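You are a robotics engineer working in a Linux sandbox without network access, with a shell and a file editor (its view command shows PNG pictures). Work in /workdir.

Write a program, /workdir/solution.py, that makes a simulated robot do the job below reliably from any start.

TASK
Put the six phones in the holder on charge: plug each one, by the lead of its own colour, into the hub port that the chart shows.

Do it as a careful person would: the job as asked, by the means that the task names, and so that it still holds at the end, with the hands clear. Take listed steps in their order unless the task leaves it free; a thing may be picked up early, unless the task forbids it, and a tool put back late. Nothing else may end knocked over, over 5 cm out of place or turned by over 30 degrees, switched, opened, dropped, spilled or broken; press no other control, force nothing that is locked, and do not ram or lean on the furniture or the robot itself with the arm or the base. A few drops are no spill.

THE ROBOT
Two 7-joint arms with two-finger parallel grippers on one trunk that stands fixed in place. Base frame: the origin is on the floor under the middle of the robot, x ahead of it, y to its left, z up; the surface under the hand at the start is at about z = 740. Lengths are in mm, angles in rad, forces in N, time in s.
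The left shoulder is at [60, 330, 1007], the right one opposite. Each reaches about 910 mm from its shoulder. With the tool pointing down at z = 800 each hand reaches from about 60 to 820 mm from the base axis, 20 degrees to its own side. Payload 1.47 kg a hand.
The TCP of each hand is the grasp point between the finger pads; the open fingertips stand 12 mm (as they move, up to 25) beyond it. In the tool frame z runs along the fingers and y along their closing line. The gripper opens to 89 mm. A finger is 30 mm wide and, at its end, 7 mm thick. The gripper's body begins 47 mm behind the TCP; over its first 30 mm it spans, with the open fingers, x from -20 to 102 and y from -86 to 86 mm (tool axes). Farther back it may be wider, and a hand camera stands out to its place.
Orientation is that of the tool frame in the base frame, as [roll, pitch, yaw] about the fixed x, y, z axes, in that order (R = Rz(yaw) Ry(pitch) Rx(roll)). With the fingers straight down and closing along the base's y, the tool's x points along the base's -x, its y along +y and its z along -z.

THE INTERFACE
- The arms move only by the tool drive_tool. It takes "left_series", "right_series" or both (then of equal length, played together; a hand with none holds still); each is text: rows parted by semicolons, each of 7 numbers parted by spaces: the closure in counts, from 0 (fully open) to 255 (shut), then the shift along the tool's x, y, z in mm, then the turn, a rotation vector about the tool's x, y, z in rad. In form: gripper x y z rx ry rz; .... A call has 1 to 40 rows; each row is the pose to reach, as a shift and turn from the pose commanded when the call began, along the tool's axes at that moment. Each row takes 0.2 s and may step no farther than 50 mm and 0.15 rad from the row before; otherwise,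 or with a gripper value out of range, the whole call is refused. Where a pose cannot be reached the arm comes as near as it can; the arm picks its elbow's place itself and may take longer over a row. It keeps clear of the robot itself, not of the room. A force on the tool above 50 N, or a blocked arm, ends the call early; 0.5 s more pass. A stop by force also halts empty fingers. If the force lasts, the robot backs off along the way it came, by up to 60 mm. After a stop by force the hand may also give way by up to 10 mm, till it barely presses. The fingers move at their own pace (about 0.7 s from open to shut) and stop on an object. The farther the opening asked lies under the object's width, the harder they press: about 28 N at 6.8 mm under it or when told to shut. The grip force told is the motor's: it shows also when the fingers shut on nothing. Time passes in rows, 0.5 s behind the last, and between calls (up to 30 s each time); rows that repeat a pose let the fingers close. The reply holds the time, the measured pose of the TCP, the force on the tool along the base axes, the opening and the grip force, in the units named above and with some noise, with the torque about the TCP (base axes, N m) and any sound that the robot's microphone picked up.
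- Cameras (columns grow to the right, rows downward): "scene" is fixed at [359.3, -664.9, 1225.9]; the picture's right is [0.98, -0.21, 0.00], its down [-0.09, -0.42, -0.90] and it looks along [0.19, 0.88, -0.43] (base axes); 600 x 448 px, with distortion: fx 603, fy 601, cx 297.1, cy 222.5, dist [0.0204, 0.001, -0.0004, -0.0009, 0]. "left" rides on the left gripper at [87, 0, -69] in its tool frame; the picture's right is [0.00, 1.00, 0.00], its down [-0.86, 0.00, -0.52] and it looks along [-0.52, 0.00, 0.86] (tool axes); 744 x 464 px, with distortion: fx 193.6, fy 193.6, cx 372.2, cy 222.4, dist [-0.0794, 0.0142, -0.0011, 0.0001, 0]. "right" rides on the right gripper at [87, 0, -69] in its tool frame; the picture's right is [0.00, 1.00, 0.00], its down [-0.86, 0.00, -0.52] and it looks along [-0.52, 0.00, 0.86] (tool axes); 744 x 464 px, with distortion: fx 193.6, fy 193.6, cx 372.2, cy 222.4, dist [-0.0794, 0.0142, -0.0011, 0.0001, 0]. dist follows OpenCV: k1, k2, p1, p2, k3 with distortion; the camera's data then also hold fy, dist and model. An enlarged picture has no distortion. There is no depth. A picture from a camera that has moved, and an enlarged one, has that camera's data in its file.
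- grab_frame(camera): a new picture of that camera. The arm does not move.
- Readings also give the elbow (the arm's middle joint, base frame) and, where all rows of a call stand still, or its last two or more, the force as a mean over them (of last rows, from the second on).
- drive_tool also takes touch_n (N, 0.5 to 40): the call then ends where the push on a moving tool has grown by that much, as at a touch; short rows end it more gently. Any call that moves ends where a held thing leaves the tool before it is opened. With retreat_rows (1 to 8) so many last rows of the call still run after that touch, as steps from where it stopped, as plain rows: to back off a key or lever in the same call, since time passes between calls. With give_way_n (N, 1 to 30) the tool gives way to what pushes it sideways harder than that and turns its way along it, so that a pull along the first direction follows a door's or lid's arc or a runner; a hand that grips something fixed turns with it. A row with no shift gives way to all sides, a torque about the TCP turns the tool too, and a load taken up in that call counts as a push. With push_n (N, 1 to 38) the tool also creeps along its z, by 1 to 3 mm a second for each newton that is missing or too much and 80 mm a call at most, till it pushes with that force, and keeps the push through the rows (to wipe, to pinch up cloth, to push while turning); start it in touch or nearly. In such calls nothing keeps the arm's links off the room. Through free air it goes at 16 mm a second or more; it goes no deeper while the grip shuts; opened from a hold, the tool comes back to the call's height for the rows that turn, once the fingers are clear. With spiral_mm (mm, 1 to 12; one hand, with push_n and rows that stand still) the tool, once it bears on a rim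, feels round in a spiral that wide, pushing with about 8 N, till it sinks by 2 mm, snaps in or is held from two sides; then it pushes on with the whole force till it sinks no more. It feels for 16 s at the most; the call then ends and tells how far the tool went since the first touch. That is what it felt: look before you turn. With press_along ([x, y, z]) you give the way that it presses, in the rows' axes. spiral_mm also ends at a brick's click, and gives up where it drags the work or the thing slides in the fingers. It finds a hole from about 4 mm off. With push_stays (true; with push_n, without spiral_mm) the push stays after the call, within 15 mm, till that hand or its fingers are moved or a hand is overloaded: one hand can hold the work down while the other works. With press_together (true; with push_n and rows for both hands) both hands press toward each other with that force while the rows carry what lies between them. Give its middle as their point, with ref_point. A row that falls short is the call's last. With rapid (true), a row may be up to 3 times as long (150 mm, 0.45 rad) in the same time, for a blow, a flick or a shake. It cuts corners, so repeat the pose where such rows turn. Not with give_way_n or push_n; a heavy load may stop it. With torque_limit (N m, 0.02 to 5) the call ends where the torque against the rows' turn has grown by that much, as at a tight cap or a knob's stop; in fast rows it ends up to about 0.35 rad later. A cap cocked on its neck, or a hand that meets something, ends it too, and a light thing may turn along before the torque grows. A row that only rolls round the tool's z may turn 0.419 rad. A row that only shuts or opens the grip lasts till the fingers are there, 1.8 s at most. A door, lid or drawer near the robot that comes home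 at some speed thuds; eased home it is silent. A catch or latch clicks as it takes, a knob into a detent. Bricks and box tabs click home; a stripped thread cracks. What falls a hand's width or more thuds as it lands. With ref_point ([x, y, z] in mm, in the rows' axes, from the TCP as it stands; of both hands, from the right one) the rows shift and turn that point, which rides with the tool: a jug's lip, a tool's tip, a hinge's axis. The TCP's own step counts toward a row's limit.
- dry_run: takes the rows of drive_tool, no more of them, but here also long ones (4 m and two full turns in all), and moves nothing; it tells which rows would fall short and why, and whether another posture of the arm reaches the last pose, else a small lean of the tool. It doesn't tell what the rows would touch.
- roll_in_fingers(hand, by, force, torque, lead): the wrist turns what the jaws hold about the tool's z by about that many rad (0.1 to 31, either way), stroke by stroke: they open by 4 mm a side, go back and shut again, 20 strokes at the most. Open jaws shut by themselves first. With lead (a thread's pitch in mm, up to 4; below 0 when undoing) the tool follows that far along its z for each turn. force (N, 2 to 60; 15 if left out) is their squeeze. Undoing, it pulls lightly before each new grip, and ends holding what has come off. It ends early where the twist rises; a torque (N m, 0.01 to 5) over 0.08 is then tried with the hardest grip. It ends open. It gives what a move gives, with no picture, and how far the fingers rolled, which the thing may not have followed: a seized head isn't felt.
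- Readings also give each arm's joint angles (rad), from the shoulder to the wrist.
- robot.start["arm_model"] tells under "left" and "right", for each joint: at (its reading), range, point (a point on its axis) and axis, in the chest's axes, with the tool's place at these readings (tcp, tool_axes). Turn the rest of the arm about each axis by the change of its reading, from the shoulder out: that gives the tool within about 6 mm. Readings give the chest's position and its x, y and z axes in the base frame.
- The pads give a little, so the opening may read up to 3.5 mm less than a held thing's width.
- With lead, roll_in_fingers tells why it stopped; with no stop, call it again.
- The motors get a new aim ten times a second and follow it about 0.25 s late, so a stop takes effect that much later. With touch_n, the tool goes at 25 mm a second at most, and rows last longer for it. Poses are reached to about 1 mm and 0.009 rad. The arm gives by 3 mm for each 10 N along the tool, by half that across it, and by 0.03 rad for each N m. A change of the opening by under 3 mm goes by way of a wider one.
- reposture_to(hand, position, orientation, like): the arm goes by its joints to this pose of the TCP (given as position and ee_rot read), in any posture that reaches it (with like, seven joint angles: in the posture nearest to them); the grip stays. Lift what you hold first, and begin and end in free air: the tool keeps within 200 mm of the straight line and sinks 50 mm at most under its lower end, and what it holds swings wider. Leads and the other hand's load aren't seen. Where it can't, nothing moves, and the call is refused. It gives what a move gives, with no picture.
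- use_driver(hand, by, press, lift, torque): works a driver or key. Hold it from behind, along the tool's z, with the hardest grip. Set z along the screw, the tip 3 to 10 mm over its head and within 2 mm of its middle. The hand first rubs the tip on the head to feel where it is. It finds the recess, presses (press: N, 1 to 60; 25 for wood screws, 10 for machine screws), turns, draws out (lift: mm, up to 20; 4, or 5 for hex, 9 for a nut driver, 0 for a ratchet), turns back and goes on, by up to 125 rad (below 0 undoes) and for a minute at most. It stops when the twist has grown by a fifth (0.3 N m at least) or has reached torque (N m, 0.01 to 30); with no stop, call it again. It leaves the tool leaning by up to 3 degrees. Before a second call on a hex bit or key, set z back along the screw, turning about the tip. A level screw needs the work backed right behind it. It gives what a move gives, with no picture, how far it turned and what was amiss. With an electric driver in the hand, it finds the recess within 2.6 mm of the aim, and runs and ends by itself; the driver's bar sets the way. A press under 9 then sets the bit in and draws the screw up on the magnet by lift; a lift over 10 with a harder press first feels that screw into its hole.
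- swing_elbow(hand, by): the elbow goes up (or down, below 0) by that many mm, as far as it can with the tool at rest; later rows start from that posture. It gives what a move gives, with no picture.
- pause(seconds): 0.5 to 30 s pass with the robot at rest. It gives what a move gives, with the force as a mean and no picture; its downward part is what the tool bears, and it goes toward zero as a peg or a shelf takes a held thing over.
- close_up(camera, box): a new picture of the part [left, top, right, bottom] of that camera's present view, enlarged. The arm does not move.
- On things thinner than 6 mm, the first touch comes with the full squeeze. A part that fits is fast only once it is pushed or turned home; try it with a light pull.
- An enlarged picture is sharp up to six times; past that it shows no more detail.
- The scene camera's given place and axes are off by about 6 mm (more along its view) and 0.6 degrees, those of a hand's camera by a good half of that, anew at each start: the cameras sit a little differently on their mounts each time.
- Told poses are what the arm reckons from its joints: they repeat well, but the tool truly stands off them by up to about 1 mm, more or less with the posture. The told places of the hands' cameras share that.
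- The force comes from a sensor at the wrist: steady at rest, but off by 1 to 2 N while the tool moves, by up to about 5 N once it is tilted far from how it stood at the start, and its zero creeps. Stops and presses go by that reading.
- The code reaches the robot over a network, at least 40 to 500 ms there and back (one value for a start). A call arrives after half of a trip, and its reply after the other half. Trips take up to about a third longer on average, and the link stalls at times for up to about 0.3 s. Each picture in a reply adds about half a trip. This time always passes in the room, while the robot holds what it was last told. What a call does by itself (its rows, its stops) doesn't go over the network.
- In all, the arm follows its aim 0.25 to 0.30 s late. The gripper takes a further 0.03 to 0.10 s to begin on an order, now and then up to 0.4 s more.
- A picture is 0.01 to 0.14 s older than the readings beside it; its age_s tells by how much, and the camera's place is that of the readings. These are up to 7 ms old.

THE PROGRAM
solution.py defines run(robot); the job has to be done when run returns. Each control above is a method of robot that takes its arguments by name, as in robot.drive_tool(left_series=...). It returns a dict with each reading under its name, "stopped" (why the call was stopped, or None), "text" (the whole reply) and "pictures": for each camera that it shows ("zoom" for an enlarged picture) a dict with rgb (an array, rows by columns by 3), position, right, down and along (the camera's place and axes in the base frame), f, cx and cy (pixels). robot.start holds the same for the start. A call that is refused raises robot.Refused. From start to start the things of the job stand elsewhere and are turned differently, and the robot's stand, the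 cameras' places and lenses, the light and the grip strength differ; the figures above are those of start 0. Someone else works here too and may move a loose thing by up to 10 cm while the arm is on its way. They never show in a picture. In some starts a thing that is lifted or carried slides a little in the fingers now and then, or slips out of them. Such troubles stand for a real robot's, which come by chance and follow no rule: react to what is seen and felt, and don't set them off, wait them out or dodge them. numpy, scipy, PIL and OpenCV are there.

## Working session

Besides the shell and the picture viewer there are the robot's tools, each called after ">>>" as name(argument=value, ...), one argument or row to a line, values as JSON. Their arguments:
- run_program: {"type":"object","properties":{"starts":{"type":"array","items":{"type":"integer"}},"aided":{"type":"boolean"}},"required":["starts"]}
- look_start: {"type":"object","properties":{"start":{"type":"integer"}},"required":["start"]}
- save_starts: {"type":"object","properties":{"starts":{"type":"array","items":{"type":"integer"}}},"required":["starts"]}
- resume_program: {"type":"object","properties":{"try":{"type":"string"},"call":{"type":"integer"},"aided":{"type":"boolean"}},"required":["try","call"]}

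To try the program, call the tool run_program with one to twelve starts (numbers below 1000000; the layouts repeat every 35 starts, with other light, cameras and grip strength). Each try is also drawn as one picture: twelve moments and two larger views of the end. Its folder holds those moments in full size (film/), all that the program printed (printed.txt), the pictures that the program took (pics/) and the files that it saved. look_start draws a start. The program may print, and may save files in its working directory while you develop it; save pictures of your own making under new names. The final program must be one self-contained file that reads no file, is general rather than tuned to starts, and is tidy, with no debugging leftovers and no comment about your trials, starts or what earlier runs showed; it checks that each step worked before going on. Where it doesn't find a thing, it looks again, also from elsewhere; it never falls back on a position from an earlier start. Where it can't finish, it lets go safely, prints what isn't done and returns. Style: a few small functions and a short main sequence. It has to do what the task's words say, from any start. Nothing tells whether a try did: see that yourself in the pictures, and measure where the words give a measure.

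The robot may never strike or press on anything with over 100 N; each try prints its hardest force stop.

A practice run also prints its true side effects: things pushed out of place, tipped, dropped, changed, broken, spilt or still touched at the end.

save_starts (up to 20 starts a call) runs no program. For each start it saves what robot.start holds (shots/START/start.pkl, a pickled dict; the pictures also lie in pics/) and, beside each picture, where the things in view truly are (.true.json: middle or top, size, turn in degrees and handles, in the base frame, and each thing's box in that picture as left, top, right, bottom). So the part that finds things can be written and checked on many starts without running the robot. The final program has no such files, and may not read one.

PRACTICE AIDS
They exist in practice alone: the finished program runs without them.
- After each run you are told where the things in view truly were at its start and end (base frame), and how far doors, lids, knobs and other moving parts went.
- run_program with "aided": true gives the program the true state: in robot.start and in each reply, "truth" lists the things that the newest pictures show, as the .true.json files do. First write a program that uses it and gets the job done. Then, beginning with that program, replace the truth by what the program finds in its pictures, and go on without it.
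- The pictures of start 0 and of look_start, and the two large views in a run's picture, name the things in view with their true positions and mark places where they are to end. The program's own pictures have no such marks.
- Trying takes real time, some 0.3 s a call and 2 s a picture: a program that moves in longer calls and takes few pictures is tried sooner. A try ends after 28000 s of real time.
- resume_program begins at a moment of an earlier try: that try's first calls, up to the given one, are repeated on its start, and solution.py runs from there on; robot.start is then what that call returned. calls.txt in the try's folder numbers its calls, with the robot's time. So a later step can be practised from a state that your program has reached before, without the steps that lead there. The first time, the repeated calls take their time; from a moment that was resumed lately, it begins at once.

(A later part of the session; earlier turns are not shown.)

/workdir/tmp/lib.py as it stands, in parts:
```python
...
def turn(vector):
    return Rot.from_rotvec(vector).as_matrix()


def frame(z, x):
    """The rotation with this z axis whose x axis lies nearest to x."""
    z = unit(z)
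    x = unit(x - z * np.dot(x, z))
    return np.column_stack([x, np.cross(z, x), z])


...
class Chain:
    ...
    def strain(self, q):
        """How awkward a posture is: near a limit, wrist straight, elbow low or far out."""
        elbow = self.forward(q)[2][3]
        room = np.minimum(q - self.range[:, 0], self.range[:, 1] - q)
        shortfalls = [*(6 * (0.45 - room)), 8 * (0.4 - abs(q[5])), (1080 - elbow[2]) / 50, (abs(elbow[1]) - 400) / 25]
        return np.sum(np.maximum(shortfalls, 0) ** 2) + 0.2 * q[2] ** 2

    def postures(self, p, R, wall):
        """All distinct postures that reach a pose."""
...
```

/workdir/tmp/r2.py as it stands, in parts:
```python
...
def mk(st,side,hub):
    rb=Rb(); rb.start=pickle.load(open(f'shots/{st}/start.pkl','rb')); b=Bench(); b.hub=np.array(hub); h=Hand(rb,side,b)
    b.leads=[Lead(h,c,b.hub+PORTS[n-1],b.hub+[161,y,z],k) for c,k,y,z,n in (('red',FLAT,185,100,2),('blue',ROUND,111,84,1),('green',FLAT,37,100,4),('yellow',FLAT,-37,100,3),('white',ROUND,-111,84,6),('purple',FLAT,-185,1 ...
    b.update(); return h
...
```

View /workdir/runs/016_start8/film.png

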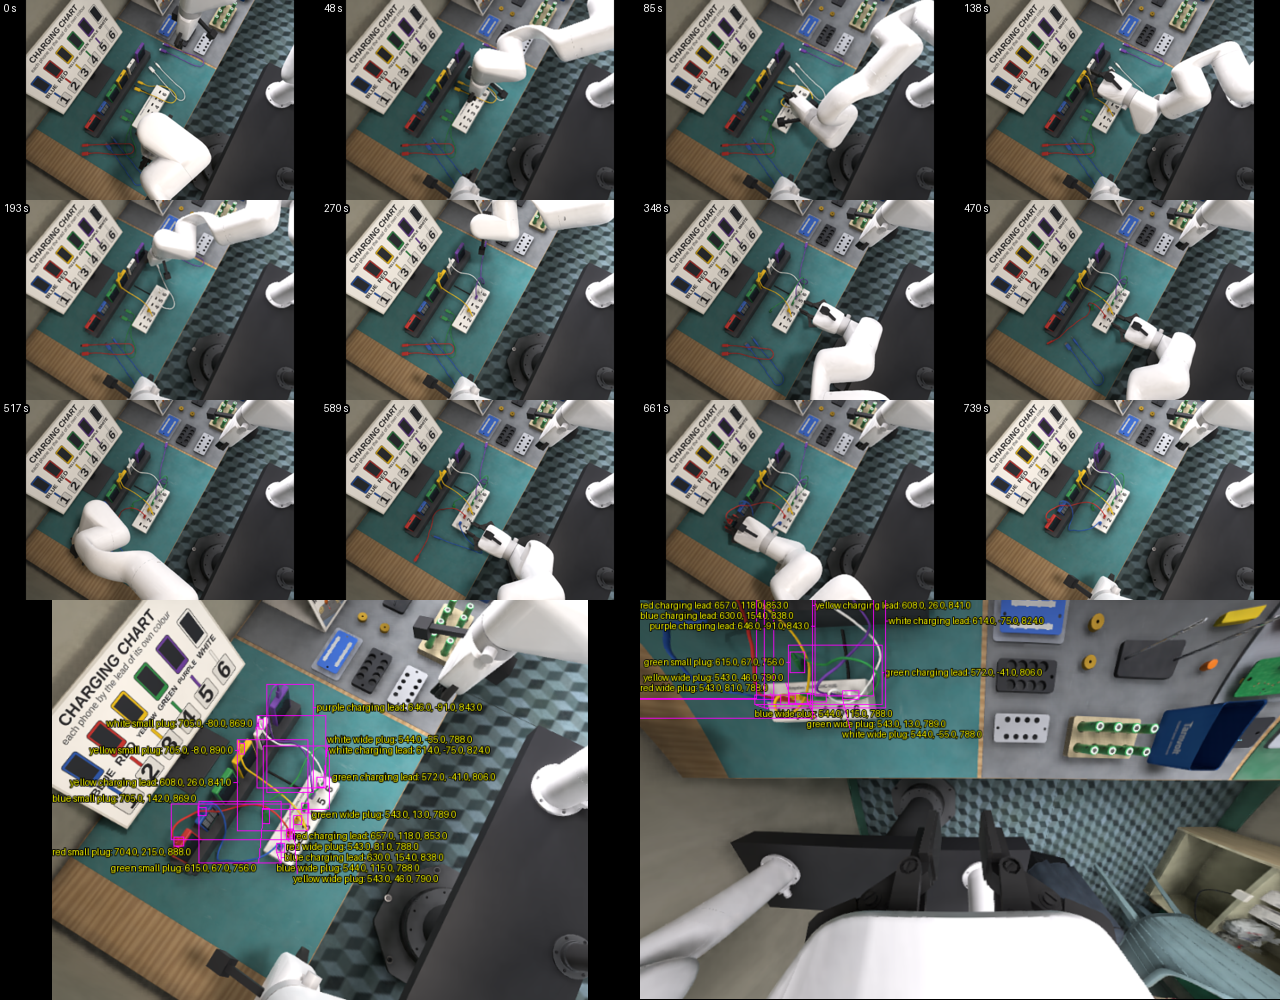

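```bash
cd /workdir && export PYTHONPATH=$PYTHONPATH:/workdir:/workdir/tmp && cp -r src tmp/src_v3
cat > tmp/r7.py <<'E'
from r2 import *
for hub in ([545,30,775.],[545,130,775.],[495,80,775.],[395,80,775.]):
  for side,far in (('left','right'),('right','left')):
    A,B=mk(8,side,hub),mk(8,far,hub); s=A.sign; hub=np.array(hub); print('##',hub,side)
    for yaw in (0,0.5):
      for pitch in (-0.21,0.2,0.6):
        p=hub+[-40,150*s,515]; R=turn(Z*yaw*s)@frame([np.cos(pitch),0,-np.sin(pitch)],-Z)
        qs=sorted(A.chain.postures(p,R,A.bench.wall),key=A.chain.strain)
        print(' A',yaw,pitch,[(round(A.chain.strain(q),1),q.round(1).tolist()) for q in qs[:2]])
      p=hub+[-60,150*s,80]; R=turn(Z*yaw*s)@frame([np.cos(.25),0,-np.sin(.25)],Z)
      qs=sorted(B.chain.postures(p,R,B.bench.wall),key=B.chain.strain)
      print(' B',yaw,[(round(B.chain.strain(q),1),q.round(1).tolist()) for q in qs[:2]])
    for y in ((85,-17) if s>0 else (17,-85)):
      p=hub+[-17,y,15]; R=frame([np.cos(.25),0,-np.sin(.25)],Z)
      qs=sorted(B.chain.postures(p,R,B.bench.wall),key=B.chain.strain)
      print(' Bport',y,[(round(B.chain.strain(q),1),q.round(1).tolist()) for q in qs[:2]])
E
python3 tmp/r7.py
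```

```text
## [545.  30. 775.] left
 A 0 -0.21 [(np.float64(0.1), [0.1, -0.4, 0.5, 2.5, 0.8, -0.9, 2.6]), (np.float64(0.2), [-0.1, -0.7, 0.4, 2.3, -2.4, 0.4, -0.5])]
 A 0 0.2 [(np.float64(0.0), [0.2, -0.4, 0.5, 2.0, 2.0, -0.6, 1.4]), (np.float64(0.9), [-0.4, -0.5, 0.7, 1.9, 2.8, -0.4, 0.8])]
 A 0 0.6 [(np.float64(0.2), [1.6, -0.1, -0.9, 1.4, 2.4, -1.1, 0.8]), (np.float64(1.0), [-0.5, -0.1, 0.9, 1.3, 2.8, -1.0, 0.6])]
 B 0 [(np.float64(0.0), [1.3, 0.7, -0.2, 1.8, -1.7, 1.0, 2.5]), (np.float64(0.1), [0.6, 0.8, 0.7, 1.8, -2.0, 1.5, 2.4])]
 A 0.5 -0.21 [(np.float64(0.1), [0.1, -0.5, 0.6, 2.3, -1.7, 1.1, -1.2]), (np.float64(0.4), [-1.0, -0.8, 1.5, 2.0, 1.8, -0.8, 2.1])]
 A 0.5 0.2 [(np.float64(0.1), [0.0, -0.5, 0.5, 2.1, -1.1, 1.0, -1.6]), (np.float64(0.2), [-0.9, -1.1, 0.9, 2.2, 0.1, 0.5, -2.4])]
 A 0.5 0.6 [(np.float64(0.1), [0.0, -0.4, 0.5, 1.8, -0.7, 1.2, -2.0]), (np.float64(0.1), [-0.4, -0.5, 0.8, 1.8, -0.4, 1.0, -2.2])]
 B 0.5 [(np.float64(0.0), [1.2, 0.9, -0.1, 1.9, 0.7, -1.0, -0.2]), (np.float64(0.1), [0.2, 0.8, 0.8, 2.1, -2.6, 1.1, 2.4])]
 Bport 85 [(np.float64(0.1), [0.4, 0.9, 0.7, 1.9, -2.2, 1.5, 2.5]), (np.float64(0.2), [1.1, 0.8, -0.1, 1.8, -1.9, 1.0, 2.7])]
 Bport -17 [(np.float64(0.0), [1.1, 1.1, -0.0, 1.9, 1.1, -1.2, -0.1]), (np.float64(0.1), [0.2, 0.8, 0.8, 2.2, -2.4, 1.5, 2.6])]
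## [545.  30. 775.] right
 A 0 -0.21 [(np.float64(0.0), [0.9, -0.1, 0.0, 2.3, 1.0, -1.1, 2.3]), (np.float64(0.0), [0.5, -0.5, 0.1, 2.3, -2.1, 0.7, -1.0])]
 A 0 0.2 [(np.float64(0.0), [0.5, -0.5, 0.0, 2.2, -1.3, 0.6, -1.7]), (np.float64(0.0), [1.0, -0.2, -0.0, 1.9, 1.7, -1.0, 1.6])]
 A 0 0.6 [(np.float64(0.0), [0.6, -0.4, 0.0, 2.0, -0.7, 0.9, -2.3]), (np.float64(0.0), [0.1, -0.5, 0.4, 2.0, -0.4, 0.8, -2.5])]
 B 0 [(np.float64(0.0), [1.2, 0.6, -0.1, 2.0, -1.8, 1.1, 2.6]), (np.float64(0.0), [1.2, 1.0, 0.1, 1.6, 1.4, -1.2, -0.5])]
 A 0.5 -0.21 [(np.float64(0.0), [0.8, -0.2, 0.1, 2.1, -1.8, 1.5, -1.2]), (np.float64(0.1), [1.8, -0.3, -0.7, 2.2, -2.0, 1.7, -1.3])]
 A 0.5 0.2 [(np.float64(0.0), [0.8, -0.3, 0.1, 1.9, -1.4, 1.4, -1.5]), (np.float64(0.1), [1.7, -0.3, -0.6, 1.9, -1.6, 1.6, -1.5])]
 A 0.5 0.6 [(np.float64(0.0), [0.8, -0.2, 0.0, 1.7, -0.9, 1.4, -1.8]), (np.float64(0.1), [1.7, -0.2, -0.7, 1.6, -1.1, 1.6, -1.7])]
 B 0.5 [(np.float64(0.0), [1.1, 0.8, -0.1, 2.1, 0.6, -1.2, -0.1]), (np.float64(0.2), [1.9, 1.2, -1.0, 2.3, 0.4, -0.8, 0.9])]
 Bport 17 [(np.float64(0.2), [1.7, 1.3, -0.7, 2.3, 1.0, -0.8, 0.5]), (np.float64(0.4), [0.9, 1.0, -0.0, 2.1, 0.9, -1.3, 0.0])]
 Bport -85 [(np.float64(0.0), [1.1, 1.1, 0.0, 1.7, 1.2, -1.2, -0.3]), (np.float64(0.1), [0.3, 0.9, 0.7, 2.1, -2.3, 1.5, 2.5])]
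## [545. 130. 775.] left
 A 0 -0.21 [(np.float64(0.1), [0.3, -0.8, -0.2, 2.4, -2.6, 0.4, -0.6]), (np.float64(0.1), [-0.9, -1.1, 0.8, 2.4, 2.6, 0.4, 1.3])]
 A 0 0.2 [(np.float64(0.0), [0.4, -0.5, 0.1, 2.1, 2.1, -0.5, 1.1]), (np.float64(0.1), [-0.8, -1.0, 0.7, 2.4, 1.4, 0.5, 2.2])]
 A 0 0.6 [(np.float64(0.9), [0.4, -0.7, -0.1, 2.2, -0.4, 0.7, -2.8]), (np.float64(1.0), [-0.7, -0.8, 0.5, 2.1, 0.7, 0.8, 2.8])]
 B 0 [(np.float64(0.0), [1.4, 1.0, -0.3, 1.3, -1.4, 1.0, 2.2]), (np.float64(0.1), [0.9, 1.1, 0.6, 1.3, -2.0, 1.4, 2.2])]
 A 0.5 -0.21 [(np.float64(0.0), [0.3, -0.6, 0.1, 2.4, -1.9, 1.0, -1.1]), (np.float64(0.1), [-0.4, -0.8, 0.5, 2.4, -1.8, 0.6, -1.0])]
 A 0.5 0.2 [(np.float64(0.0), [0.8, -0.2, -0.0, 1.9, 1.7, -1.2, 1.6]), (np.float64(0.0), [0.4, -0.6, 0.1, 2.2, -1.3, 0.9, -1.6])]
 A 0.5 0.6 [(np.float64(0.0), [0.3, -0.5, 0.1, 2.0, -0.8, 1.1, -2.1]), (np.float64(0.0), [-0.2, -0.6, 0.4, 2.0, -0.5, 0.9, -2.3])]
 B 0.5 [(np.float64(0.0), [1.1, 0.8, 0.0, 1.6, -2.3, 0.8, 2.6]), (np.float64(0.0), [1.3, 1.1, -0.0, 1.4, 1.0, -0.9, -0.5])]
 Bport 85 [(np.float64(0.0), [1.3, 1.0, -0.2, 1.5, -1.6, 1.0, 2.5]), (np.float64(0.1), [0.7, 1.1, 0.6, 1.5, -2.2, 1.4, 2.3])]
 Bport -17 [(np.float64(0.1), [0.4, 0.9, 0.7, 1.9, -2.2, 1.5, 2.5]), (np.float64(0.2), [1.1, 0.8, -0.1, 1.9, -1.9, 1.0, 2.7])]
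## [545. 130. 775.] right
 A 0 -0.21 [(np.float64(0.0), [0.8, -0.3, 0.1, 2.2, -2.0, 1.0, -1.1]), (np.float64(0.0), [1.1, 0.1, -0.0, 1.9, 1.1, -1.2, 2.2])]
 A 0 0.2 [(np.float64(0.0), [0.8, -0.3, 0.0, 2.0, -1.4, 0.8, -1.6]), (np.float64(0.0), [1.0, 0.1, 0.1, 1.5, 1.7, -1.1, 1.6])]
 A 0 0.6 [(np.float64(0.0), [0.8, -0.2, 0.0, 1.7, -0.8, 1.0, -2.1]), (np.float64(0.1), [1.7, -0.3, -0.7, 1.7, -1.1, 1.2, -2.0])]
 B 0 [(np.float64(0.0), [1.2, 0.8, -0.0, 2.1, 1.2, -1.2, -0.2]), (np.float64(0.1), [1.8, 1.0, -0.7, 2.1, 1.4, -0.7, 0.0])]
 A 0.5 -0.21 [(np.float64(0.0), [1.1, 0.0, -0.0, 1.9, -1.8, 1.6, -1.3]), (np.float64(0.2), [0.2, 0.1, 0.9, 1.9, -1.8, 1.7, -1.3])]
 A 0.5 0.2 [(np.float64(0.0), [1.1, 0.0, -0.0, 1.6, -1.4, 1.6, -1.5]), (np.float64(0.2), [0.2, 0.1, 0.9, 1.6, -1.4, 1.6, -1.5])]
 A 0.5 0.6 [(np.float64(0.0), [1.0, 0.1, -0.0, 1.3, -1.0, 1.6, -1.7]), (np.float64(0.1), [0.3, 0.2, 0.9, 1.3, -1.1, 1.7, -1.7])]
 B 0.5 [(np.float64(0.2), [1.7, 1.1, -0.9, 2.5, 0.3, -1.1, 0.8]), (np.float64(0.7), [0.9, 0.7, -0.0, 2.4, 0.3, -1.4, 0.0])]
 Bport 17 [(np.float64(0.1), [1.5, 1.2, -0.7, 2.5, 0.7, -1.1, 0.8]), (np.float64(0.2), [1.8, 0.9, -1.0, 2.4, -2.4, 0.7, -2.6])]
 Bport -85 [(np.float64(0.3), [1.7, 1.3, -0.7, 2.2, 1.1, -0.8, 0.5]), (np.float64(0.3), [1.0, 1.0, -0.0, 2.1, 0.9, -1.3, 0.0])]
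## [495.  80. 775.] left
 A 0 -0.21 [(np.float64(0.1), [0.3, -0.6, 0.3, 2.7, 0.8, -0.9, 2.6]), (np.float64(0.7), [0.1, -0.9, 0.1, 2.5, -2.4, 0.3, -0.6])]
 A 0 0.2 [(np.float64(0.0), [0.4, -0.6, 0.3, 2.1, 2.1, -0.6, 1.3]), (np.float64(0.1), [-0.7, -1.2, 0.7, 2.5, 1.3, 0.5, 2.5])]
 A 0 0.6 [(np.float64(0.0), [1.2, -0.3, -0.4, 1.6, 2.3, -1.2, 0.9]), (np.float64(1.0), [0.1, -0.8, 0.1, 2.2, -0.2, 0.8, -2.8])]
 B 0 [(np.float64(0.0), [1.4, 0.8, -0.2, 1.6, -1.5, 1.1, 2.4]), (np.float64(0.1), [0.8, 0.9, 0.6, 1.6, -1.9, 1.5, 2.3])]
 A 0.5 -0.21 [(np.float64(0.0), [0.3, -0.7, 0.3, 2.5, -1.7, 1.1, -1.2]), (np.float64(0.3), [-0.7, -0.7, 1.2, 2.2, 1.7, -0.8, 2.2])]
 A 0.5 0.2 [(np.float64(0.0), [0.3, -0.7, 0.3, 2.3, -1.2, 1.0, -1.7]), (np.float64(0.1), [-0.7, -1.2, 0.8, 2.4, 0.1, 0.5, -2.5])]
 A 0.5 0.6 [(np.float64(0.0), [0.3, -0.6, 0.2, 2.0, -0.7, 1.2, -2.0]), (np.float64(0.1), [-0.4, -0.8, 0.6, 2.0, -0.2, 1.0, -2.4])]
 B 0.5 [(np.float64(0.0), [1.3, 1.0, -0.1, 1.8, 0.9, -1.0, -0.3]), (np.float64(0.1), [0.4, 0.8, 0.8, 2.0, -2.5, 1.2, 2.4])]
 Bport 85 [(np.float64(0.0), [1.3, 0.8, -0.2, 1.8, -1.7, 1.1, 2.6]), (np.float64(0.1), [0.6, 1.0, 0.6, 1.8, -2.1, 1.5, 2.5])]
 Bport -17 [(np.float64(0.1), [1.2, 1.1, 0.0, 1.8, 1.3, -1.3, -0.2]), (np.float64(0.1), [0.4, 0.8, 0.7, 2.2, -2.2, 1.5, 2.6])]
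## [495.  80. 775.] right
 A 0 -0.21 [(np.float64(0.0), [0.8, -0.6, 0.1, 2.4, -2.0, 1.0, -1.1]), (np.float64(0.1), [0.0, -0.7, 0.6, 2.3, -1.9, 0.6, -0.9])]
 A 0 0.2 [(np.float64(0.0), [1.2, -0.1, -0.0, 1.8, 1.7, -1.1, 1.6]), (np.float64(0.0), [0.2, -0.6, 0.4, 2.2, -1.0, 0.5, -1.8])]
 A 0 0.6 [(np.float64(0.0), [0.8, -0.4, 0.0, 1.9, -0.8, 1.0, -2.1]), (np.float64(0.0), [0.2, -0.5, 0.4, 2.0, -0.5, 0.9, -2.3])]
 B 0 [(np.float64(0.1), [1.8, 1.0, -0.6, 1.9, 1.7, -0.8, -0.3]), (np.float64(0.1), [0.4, 0.6, 0.8, 2.3, -2.0, 1.5, 2.6])]
 A 0.5 -0.21 [(np.float64(0.0), [1.0, -0.2, 0.1, 2.1, -1.7, 1.7, -1.2]), (np.float64(0.1), [2.0, -0.3, -0.8, 2.1, -1.9, 1.9, -1.3])]
 A 0.5 0.2 [(np.float64(0.0), [1.1, -0.2, 0.1, 1.9, -1.4, 1.6, -1.5]), (np.float64(0.1), [2.0, -0.3, -0.7, 1.9, -1.5, 1.8, -1.4])]
 A 0.5 0.6 [(np.float64(0.0), [1.0, -0.1, 0.0, 1.6, -1.0, 1.6, -1.7]), (np.float64(0.1), [1.9, -0.2, -0.7, 1.6, -1.1, 1.7, -1.6])]
 B 0.5 [(np.float64(0.2), [2.0, 1.2, -1.0, 2.5, 0.4, -0.9, 1.0]), (np.float64(0.4), [1.1, 0.8, -0.0, 2.4, 0.6, -1.3, 0.0])]
 Bport 17 [(np.float64(0.1), [1.8, 1.2, -0.7, 2.5, 1.0, -0.9, 0.7]), (np.float64(0.8), [1.1, 1.0, -0.1, 2.4, 0.9, -1.4, 0.3])]
 Bport -85 [(np.float64(0.2), [1.8, 1.2, -0.7, 2.1, 1.4, -0.7, 0.2]), (np.float64(0.2), [1.1, 1.0, -0.0, 2.1, 1.2, -1.3, -0.0])]
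## [395.  80. 775.] left
 A 0 -0.21 [(np.float64(0.7), [0.3, -1.0, 0.6, 2.8, 1.4, -0.6, 2.3]), (np.float64(5.6), [-0.2, -1.3, 0.6, 2.5, 2.8, -0.1, 0.9])]
 A 0 0.2 [(np.float64(0.0), [0.3, -0.9, 0.4, 2.2, 2.5, -0.7, 1.0]), (np.float64(0.3), [0.1, -1.3, 0.2, 2.7, -0.2, 0.4, -2.7])]
 A 0 0.6 [(np.float64(1.1), [-0.7, -1.3, 0.4, 2.3, 0.8, 1.2, 2.8]), (np.float64(1.5), [0.1, -1.1, 0.2, 2.3, -0.1, 1.0, -2.8])]
 B 0 [(np.float64(0.0), [1.6, 0.7, -0.2, 1.7, -1.4, 1.2, 2.4]), (np.float64(0.1), [1.0, 0.8, 0.6, 1.7, -1.8, 1.6, 2.4])]
 A 0.5 -0.21 [(np.float64(0.1), [0.2, -1.1, 0.5, 2.6, -1.4, 1.0, -1.4]), (np.float64(0.2), [-0.6, -1.3, 0.9, 2.3, 2.6, -0.6, 1.4])]
 A 0.5 0.2 [(np.float64(0.0), [0.2, -1.1, 0.4, 2.4, -0.9, 1.1, -1.9]), (np.float64(0.1), [-0.4, -1.4, 0.6, 2.5, -0.1, 0.7, -2.4])]
 A 0.5 0.6 [(np.float64(0.0), [0.2, -0.9, 0.4, 2.1, -0.5, 1.3, -2.1]), (np.float64(0.0), [-0.3, -1.1, 0.5, 2.2, -0.1, 1.2, -2.5])]
 B 0.5 [(np.float64(0.0), [1.5, 0.9, -0.0, 1.8, 1.1, -1.1, -0.3]), (np.float64(0.1), [2.2, 1.2, -0.8, 1.9, 1.3, -0.6, 0.0])]
 Bport 85 [(np.float64(0.1), [1.5, 0.8, -0.2, 1.9, -1.6, 1.2, 2.6]), (np.float64(0.1), [0.8, 0.9, 0.6, 1.9, -1.9, 1.6, 2.6])]
 Bport -17 [(np.float64(0.0), [1.9, 1.2, -0.5, 1.9, 1.8, -0.9, -0.2]), (np.float64(0.6), [1.4, 1.1, 0.0, 1.9, 1.4, -1.3, -0.2])]
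## [395.  80. 775.] right
 A 0 -0.21 [(np.float64(0.1), [0.4, -0.9, 0.5, 2.5, -1.6, 0.8, -1.2]), (np.float64(0.3), [-0.1, -0.7, 1.1, 2.3, 1.7, -0.8, 2.2])]
 A 0 0.2 [(np.float64(0.1), [-0.2, -1.2, 0.7, 2.4, 0.1, 0.5, -2.6]), (np.float64(0.2), [0.1, -0.4, 0.9, 1.9, 2.1, -1.0, 1.5])]
 A 0 0.6 [(np.float64(0.0), [0.6, -0.7, 0.3, 2.1, -0.6, 1.1, -2.2]), (np.float64(0.1), [0.1, -0.8, 0.5, 2.1, -0.2, 1.0, -2.4])]
 B 0 [(np.float64(0.1), [2.0, 1.0, -0.5, 2.0, 1.9, -1.0, -0.4]), (np.float64(0.3), [0.7, 0.5, 0.8, 2.3, -1.8, 1.6, 2.7])]
 A 0.5 -0.21 [(np.float64(0.0), [1.3, -0.3, 0.1, 2.2, -1.6, 1.9, -1.3]), (np.float64(0.1), [2.2, -0.4, -0.7, 2.2, -1.8, 2.2, -1.3])]
 A 0.5 0.2 [(np.float64(0.0), [1.3, -0.3, 0.1, 2.0, -1.3, 1.9, -1.4]), (np.float64(0.1), [2.2, -0.4, -0.6, 1.9, -1.5, 2.1, -1.4])]
 A 0.5 0.6 [(np.float64(0.0), [1.2, -0.3, 0.1, 1.7, -1.0, 1.8, -1.6]), (np.float64(0.1), [2.1, -0.3, -0.6, 1.7, -1.2, 2.0, -1.5])]
 B 0.5 [(np.float64(0.1), [2.2, 1.0, -0.8, 2.6, 0.9, -0.9, 0.6]), (np.float64(0.8), [1.4, 0.7, -0.1, 2.5, 0.9, -1.4, 0.1])]
 Bport 17 [(np.float64(0.1), [2.1, 1.2, -0.5, 2.6, 1.4, -0.8, 0.6]), (np.float64(0.8), [1.4, 1.0, -0.1, 2.6, 1.2, -1.4, 0.4])]
 Bport -85 [(np.float64(0.1), [2.0, 1.1, -0.5, 2.2, 1.7, -0.8, 0.1]), (np.float64(0.6), [1.4, 1.0, 0.0, 2.2, 1.4, -1.3, 0.0])]
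```

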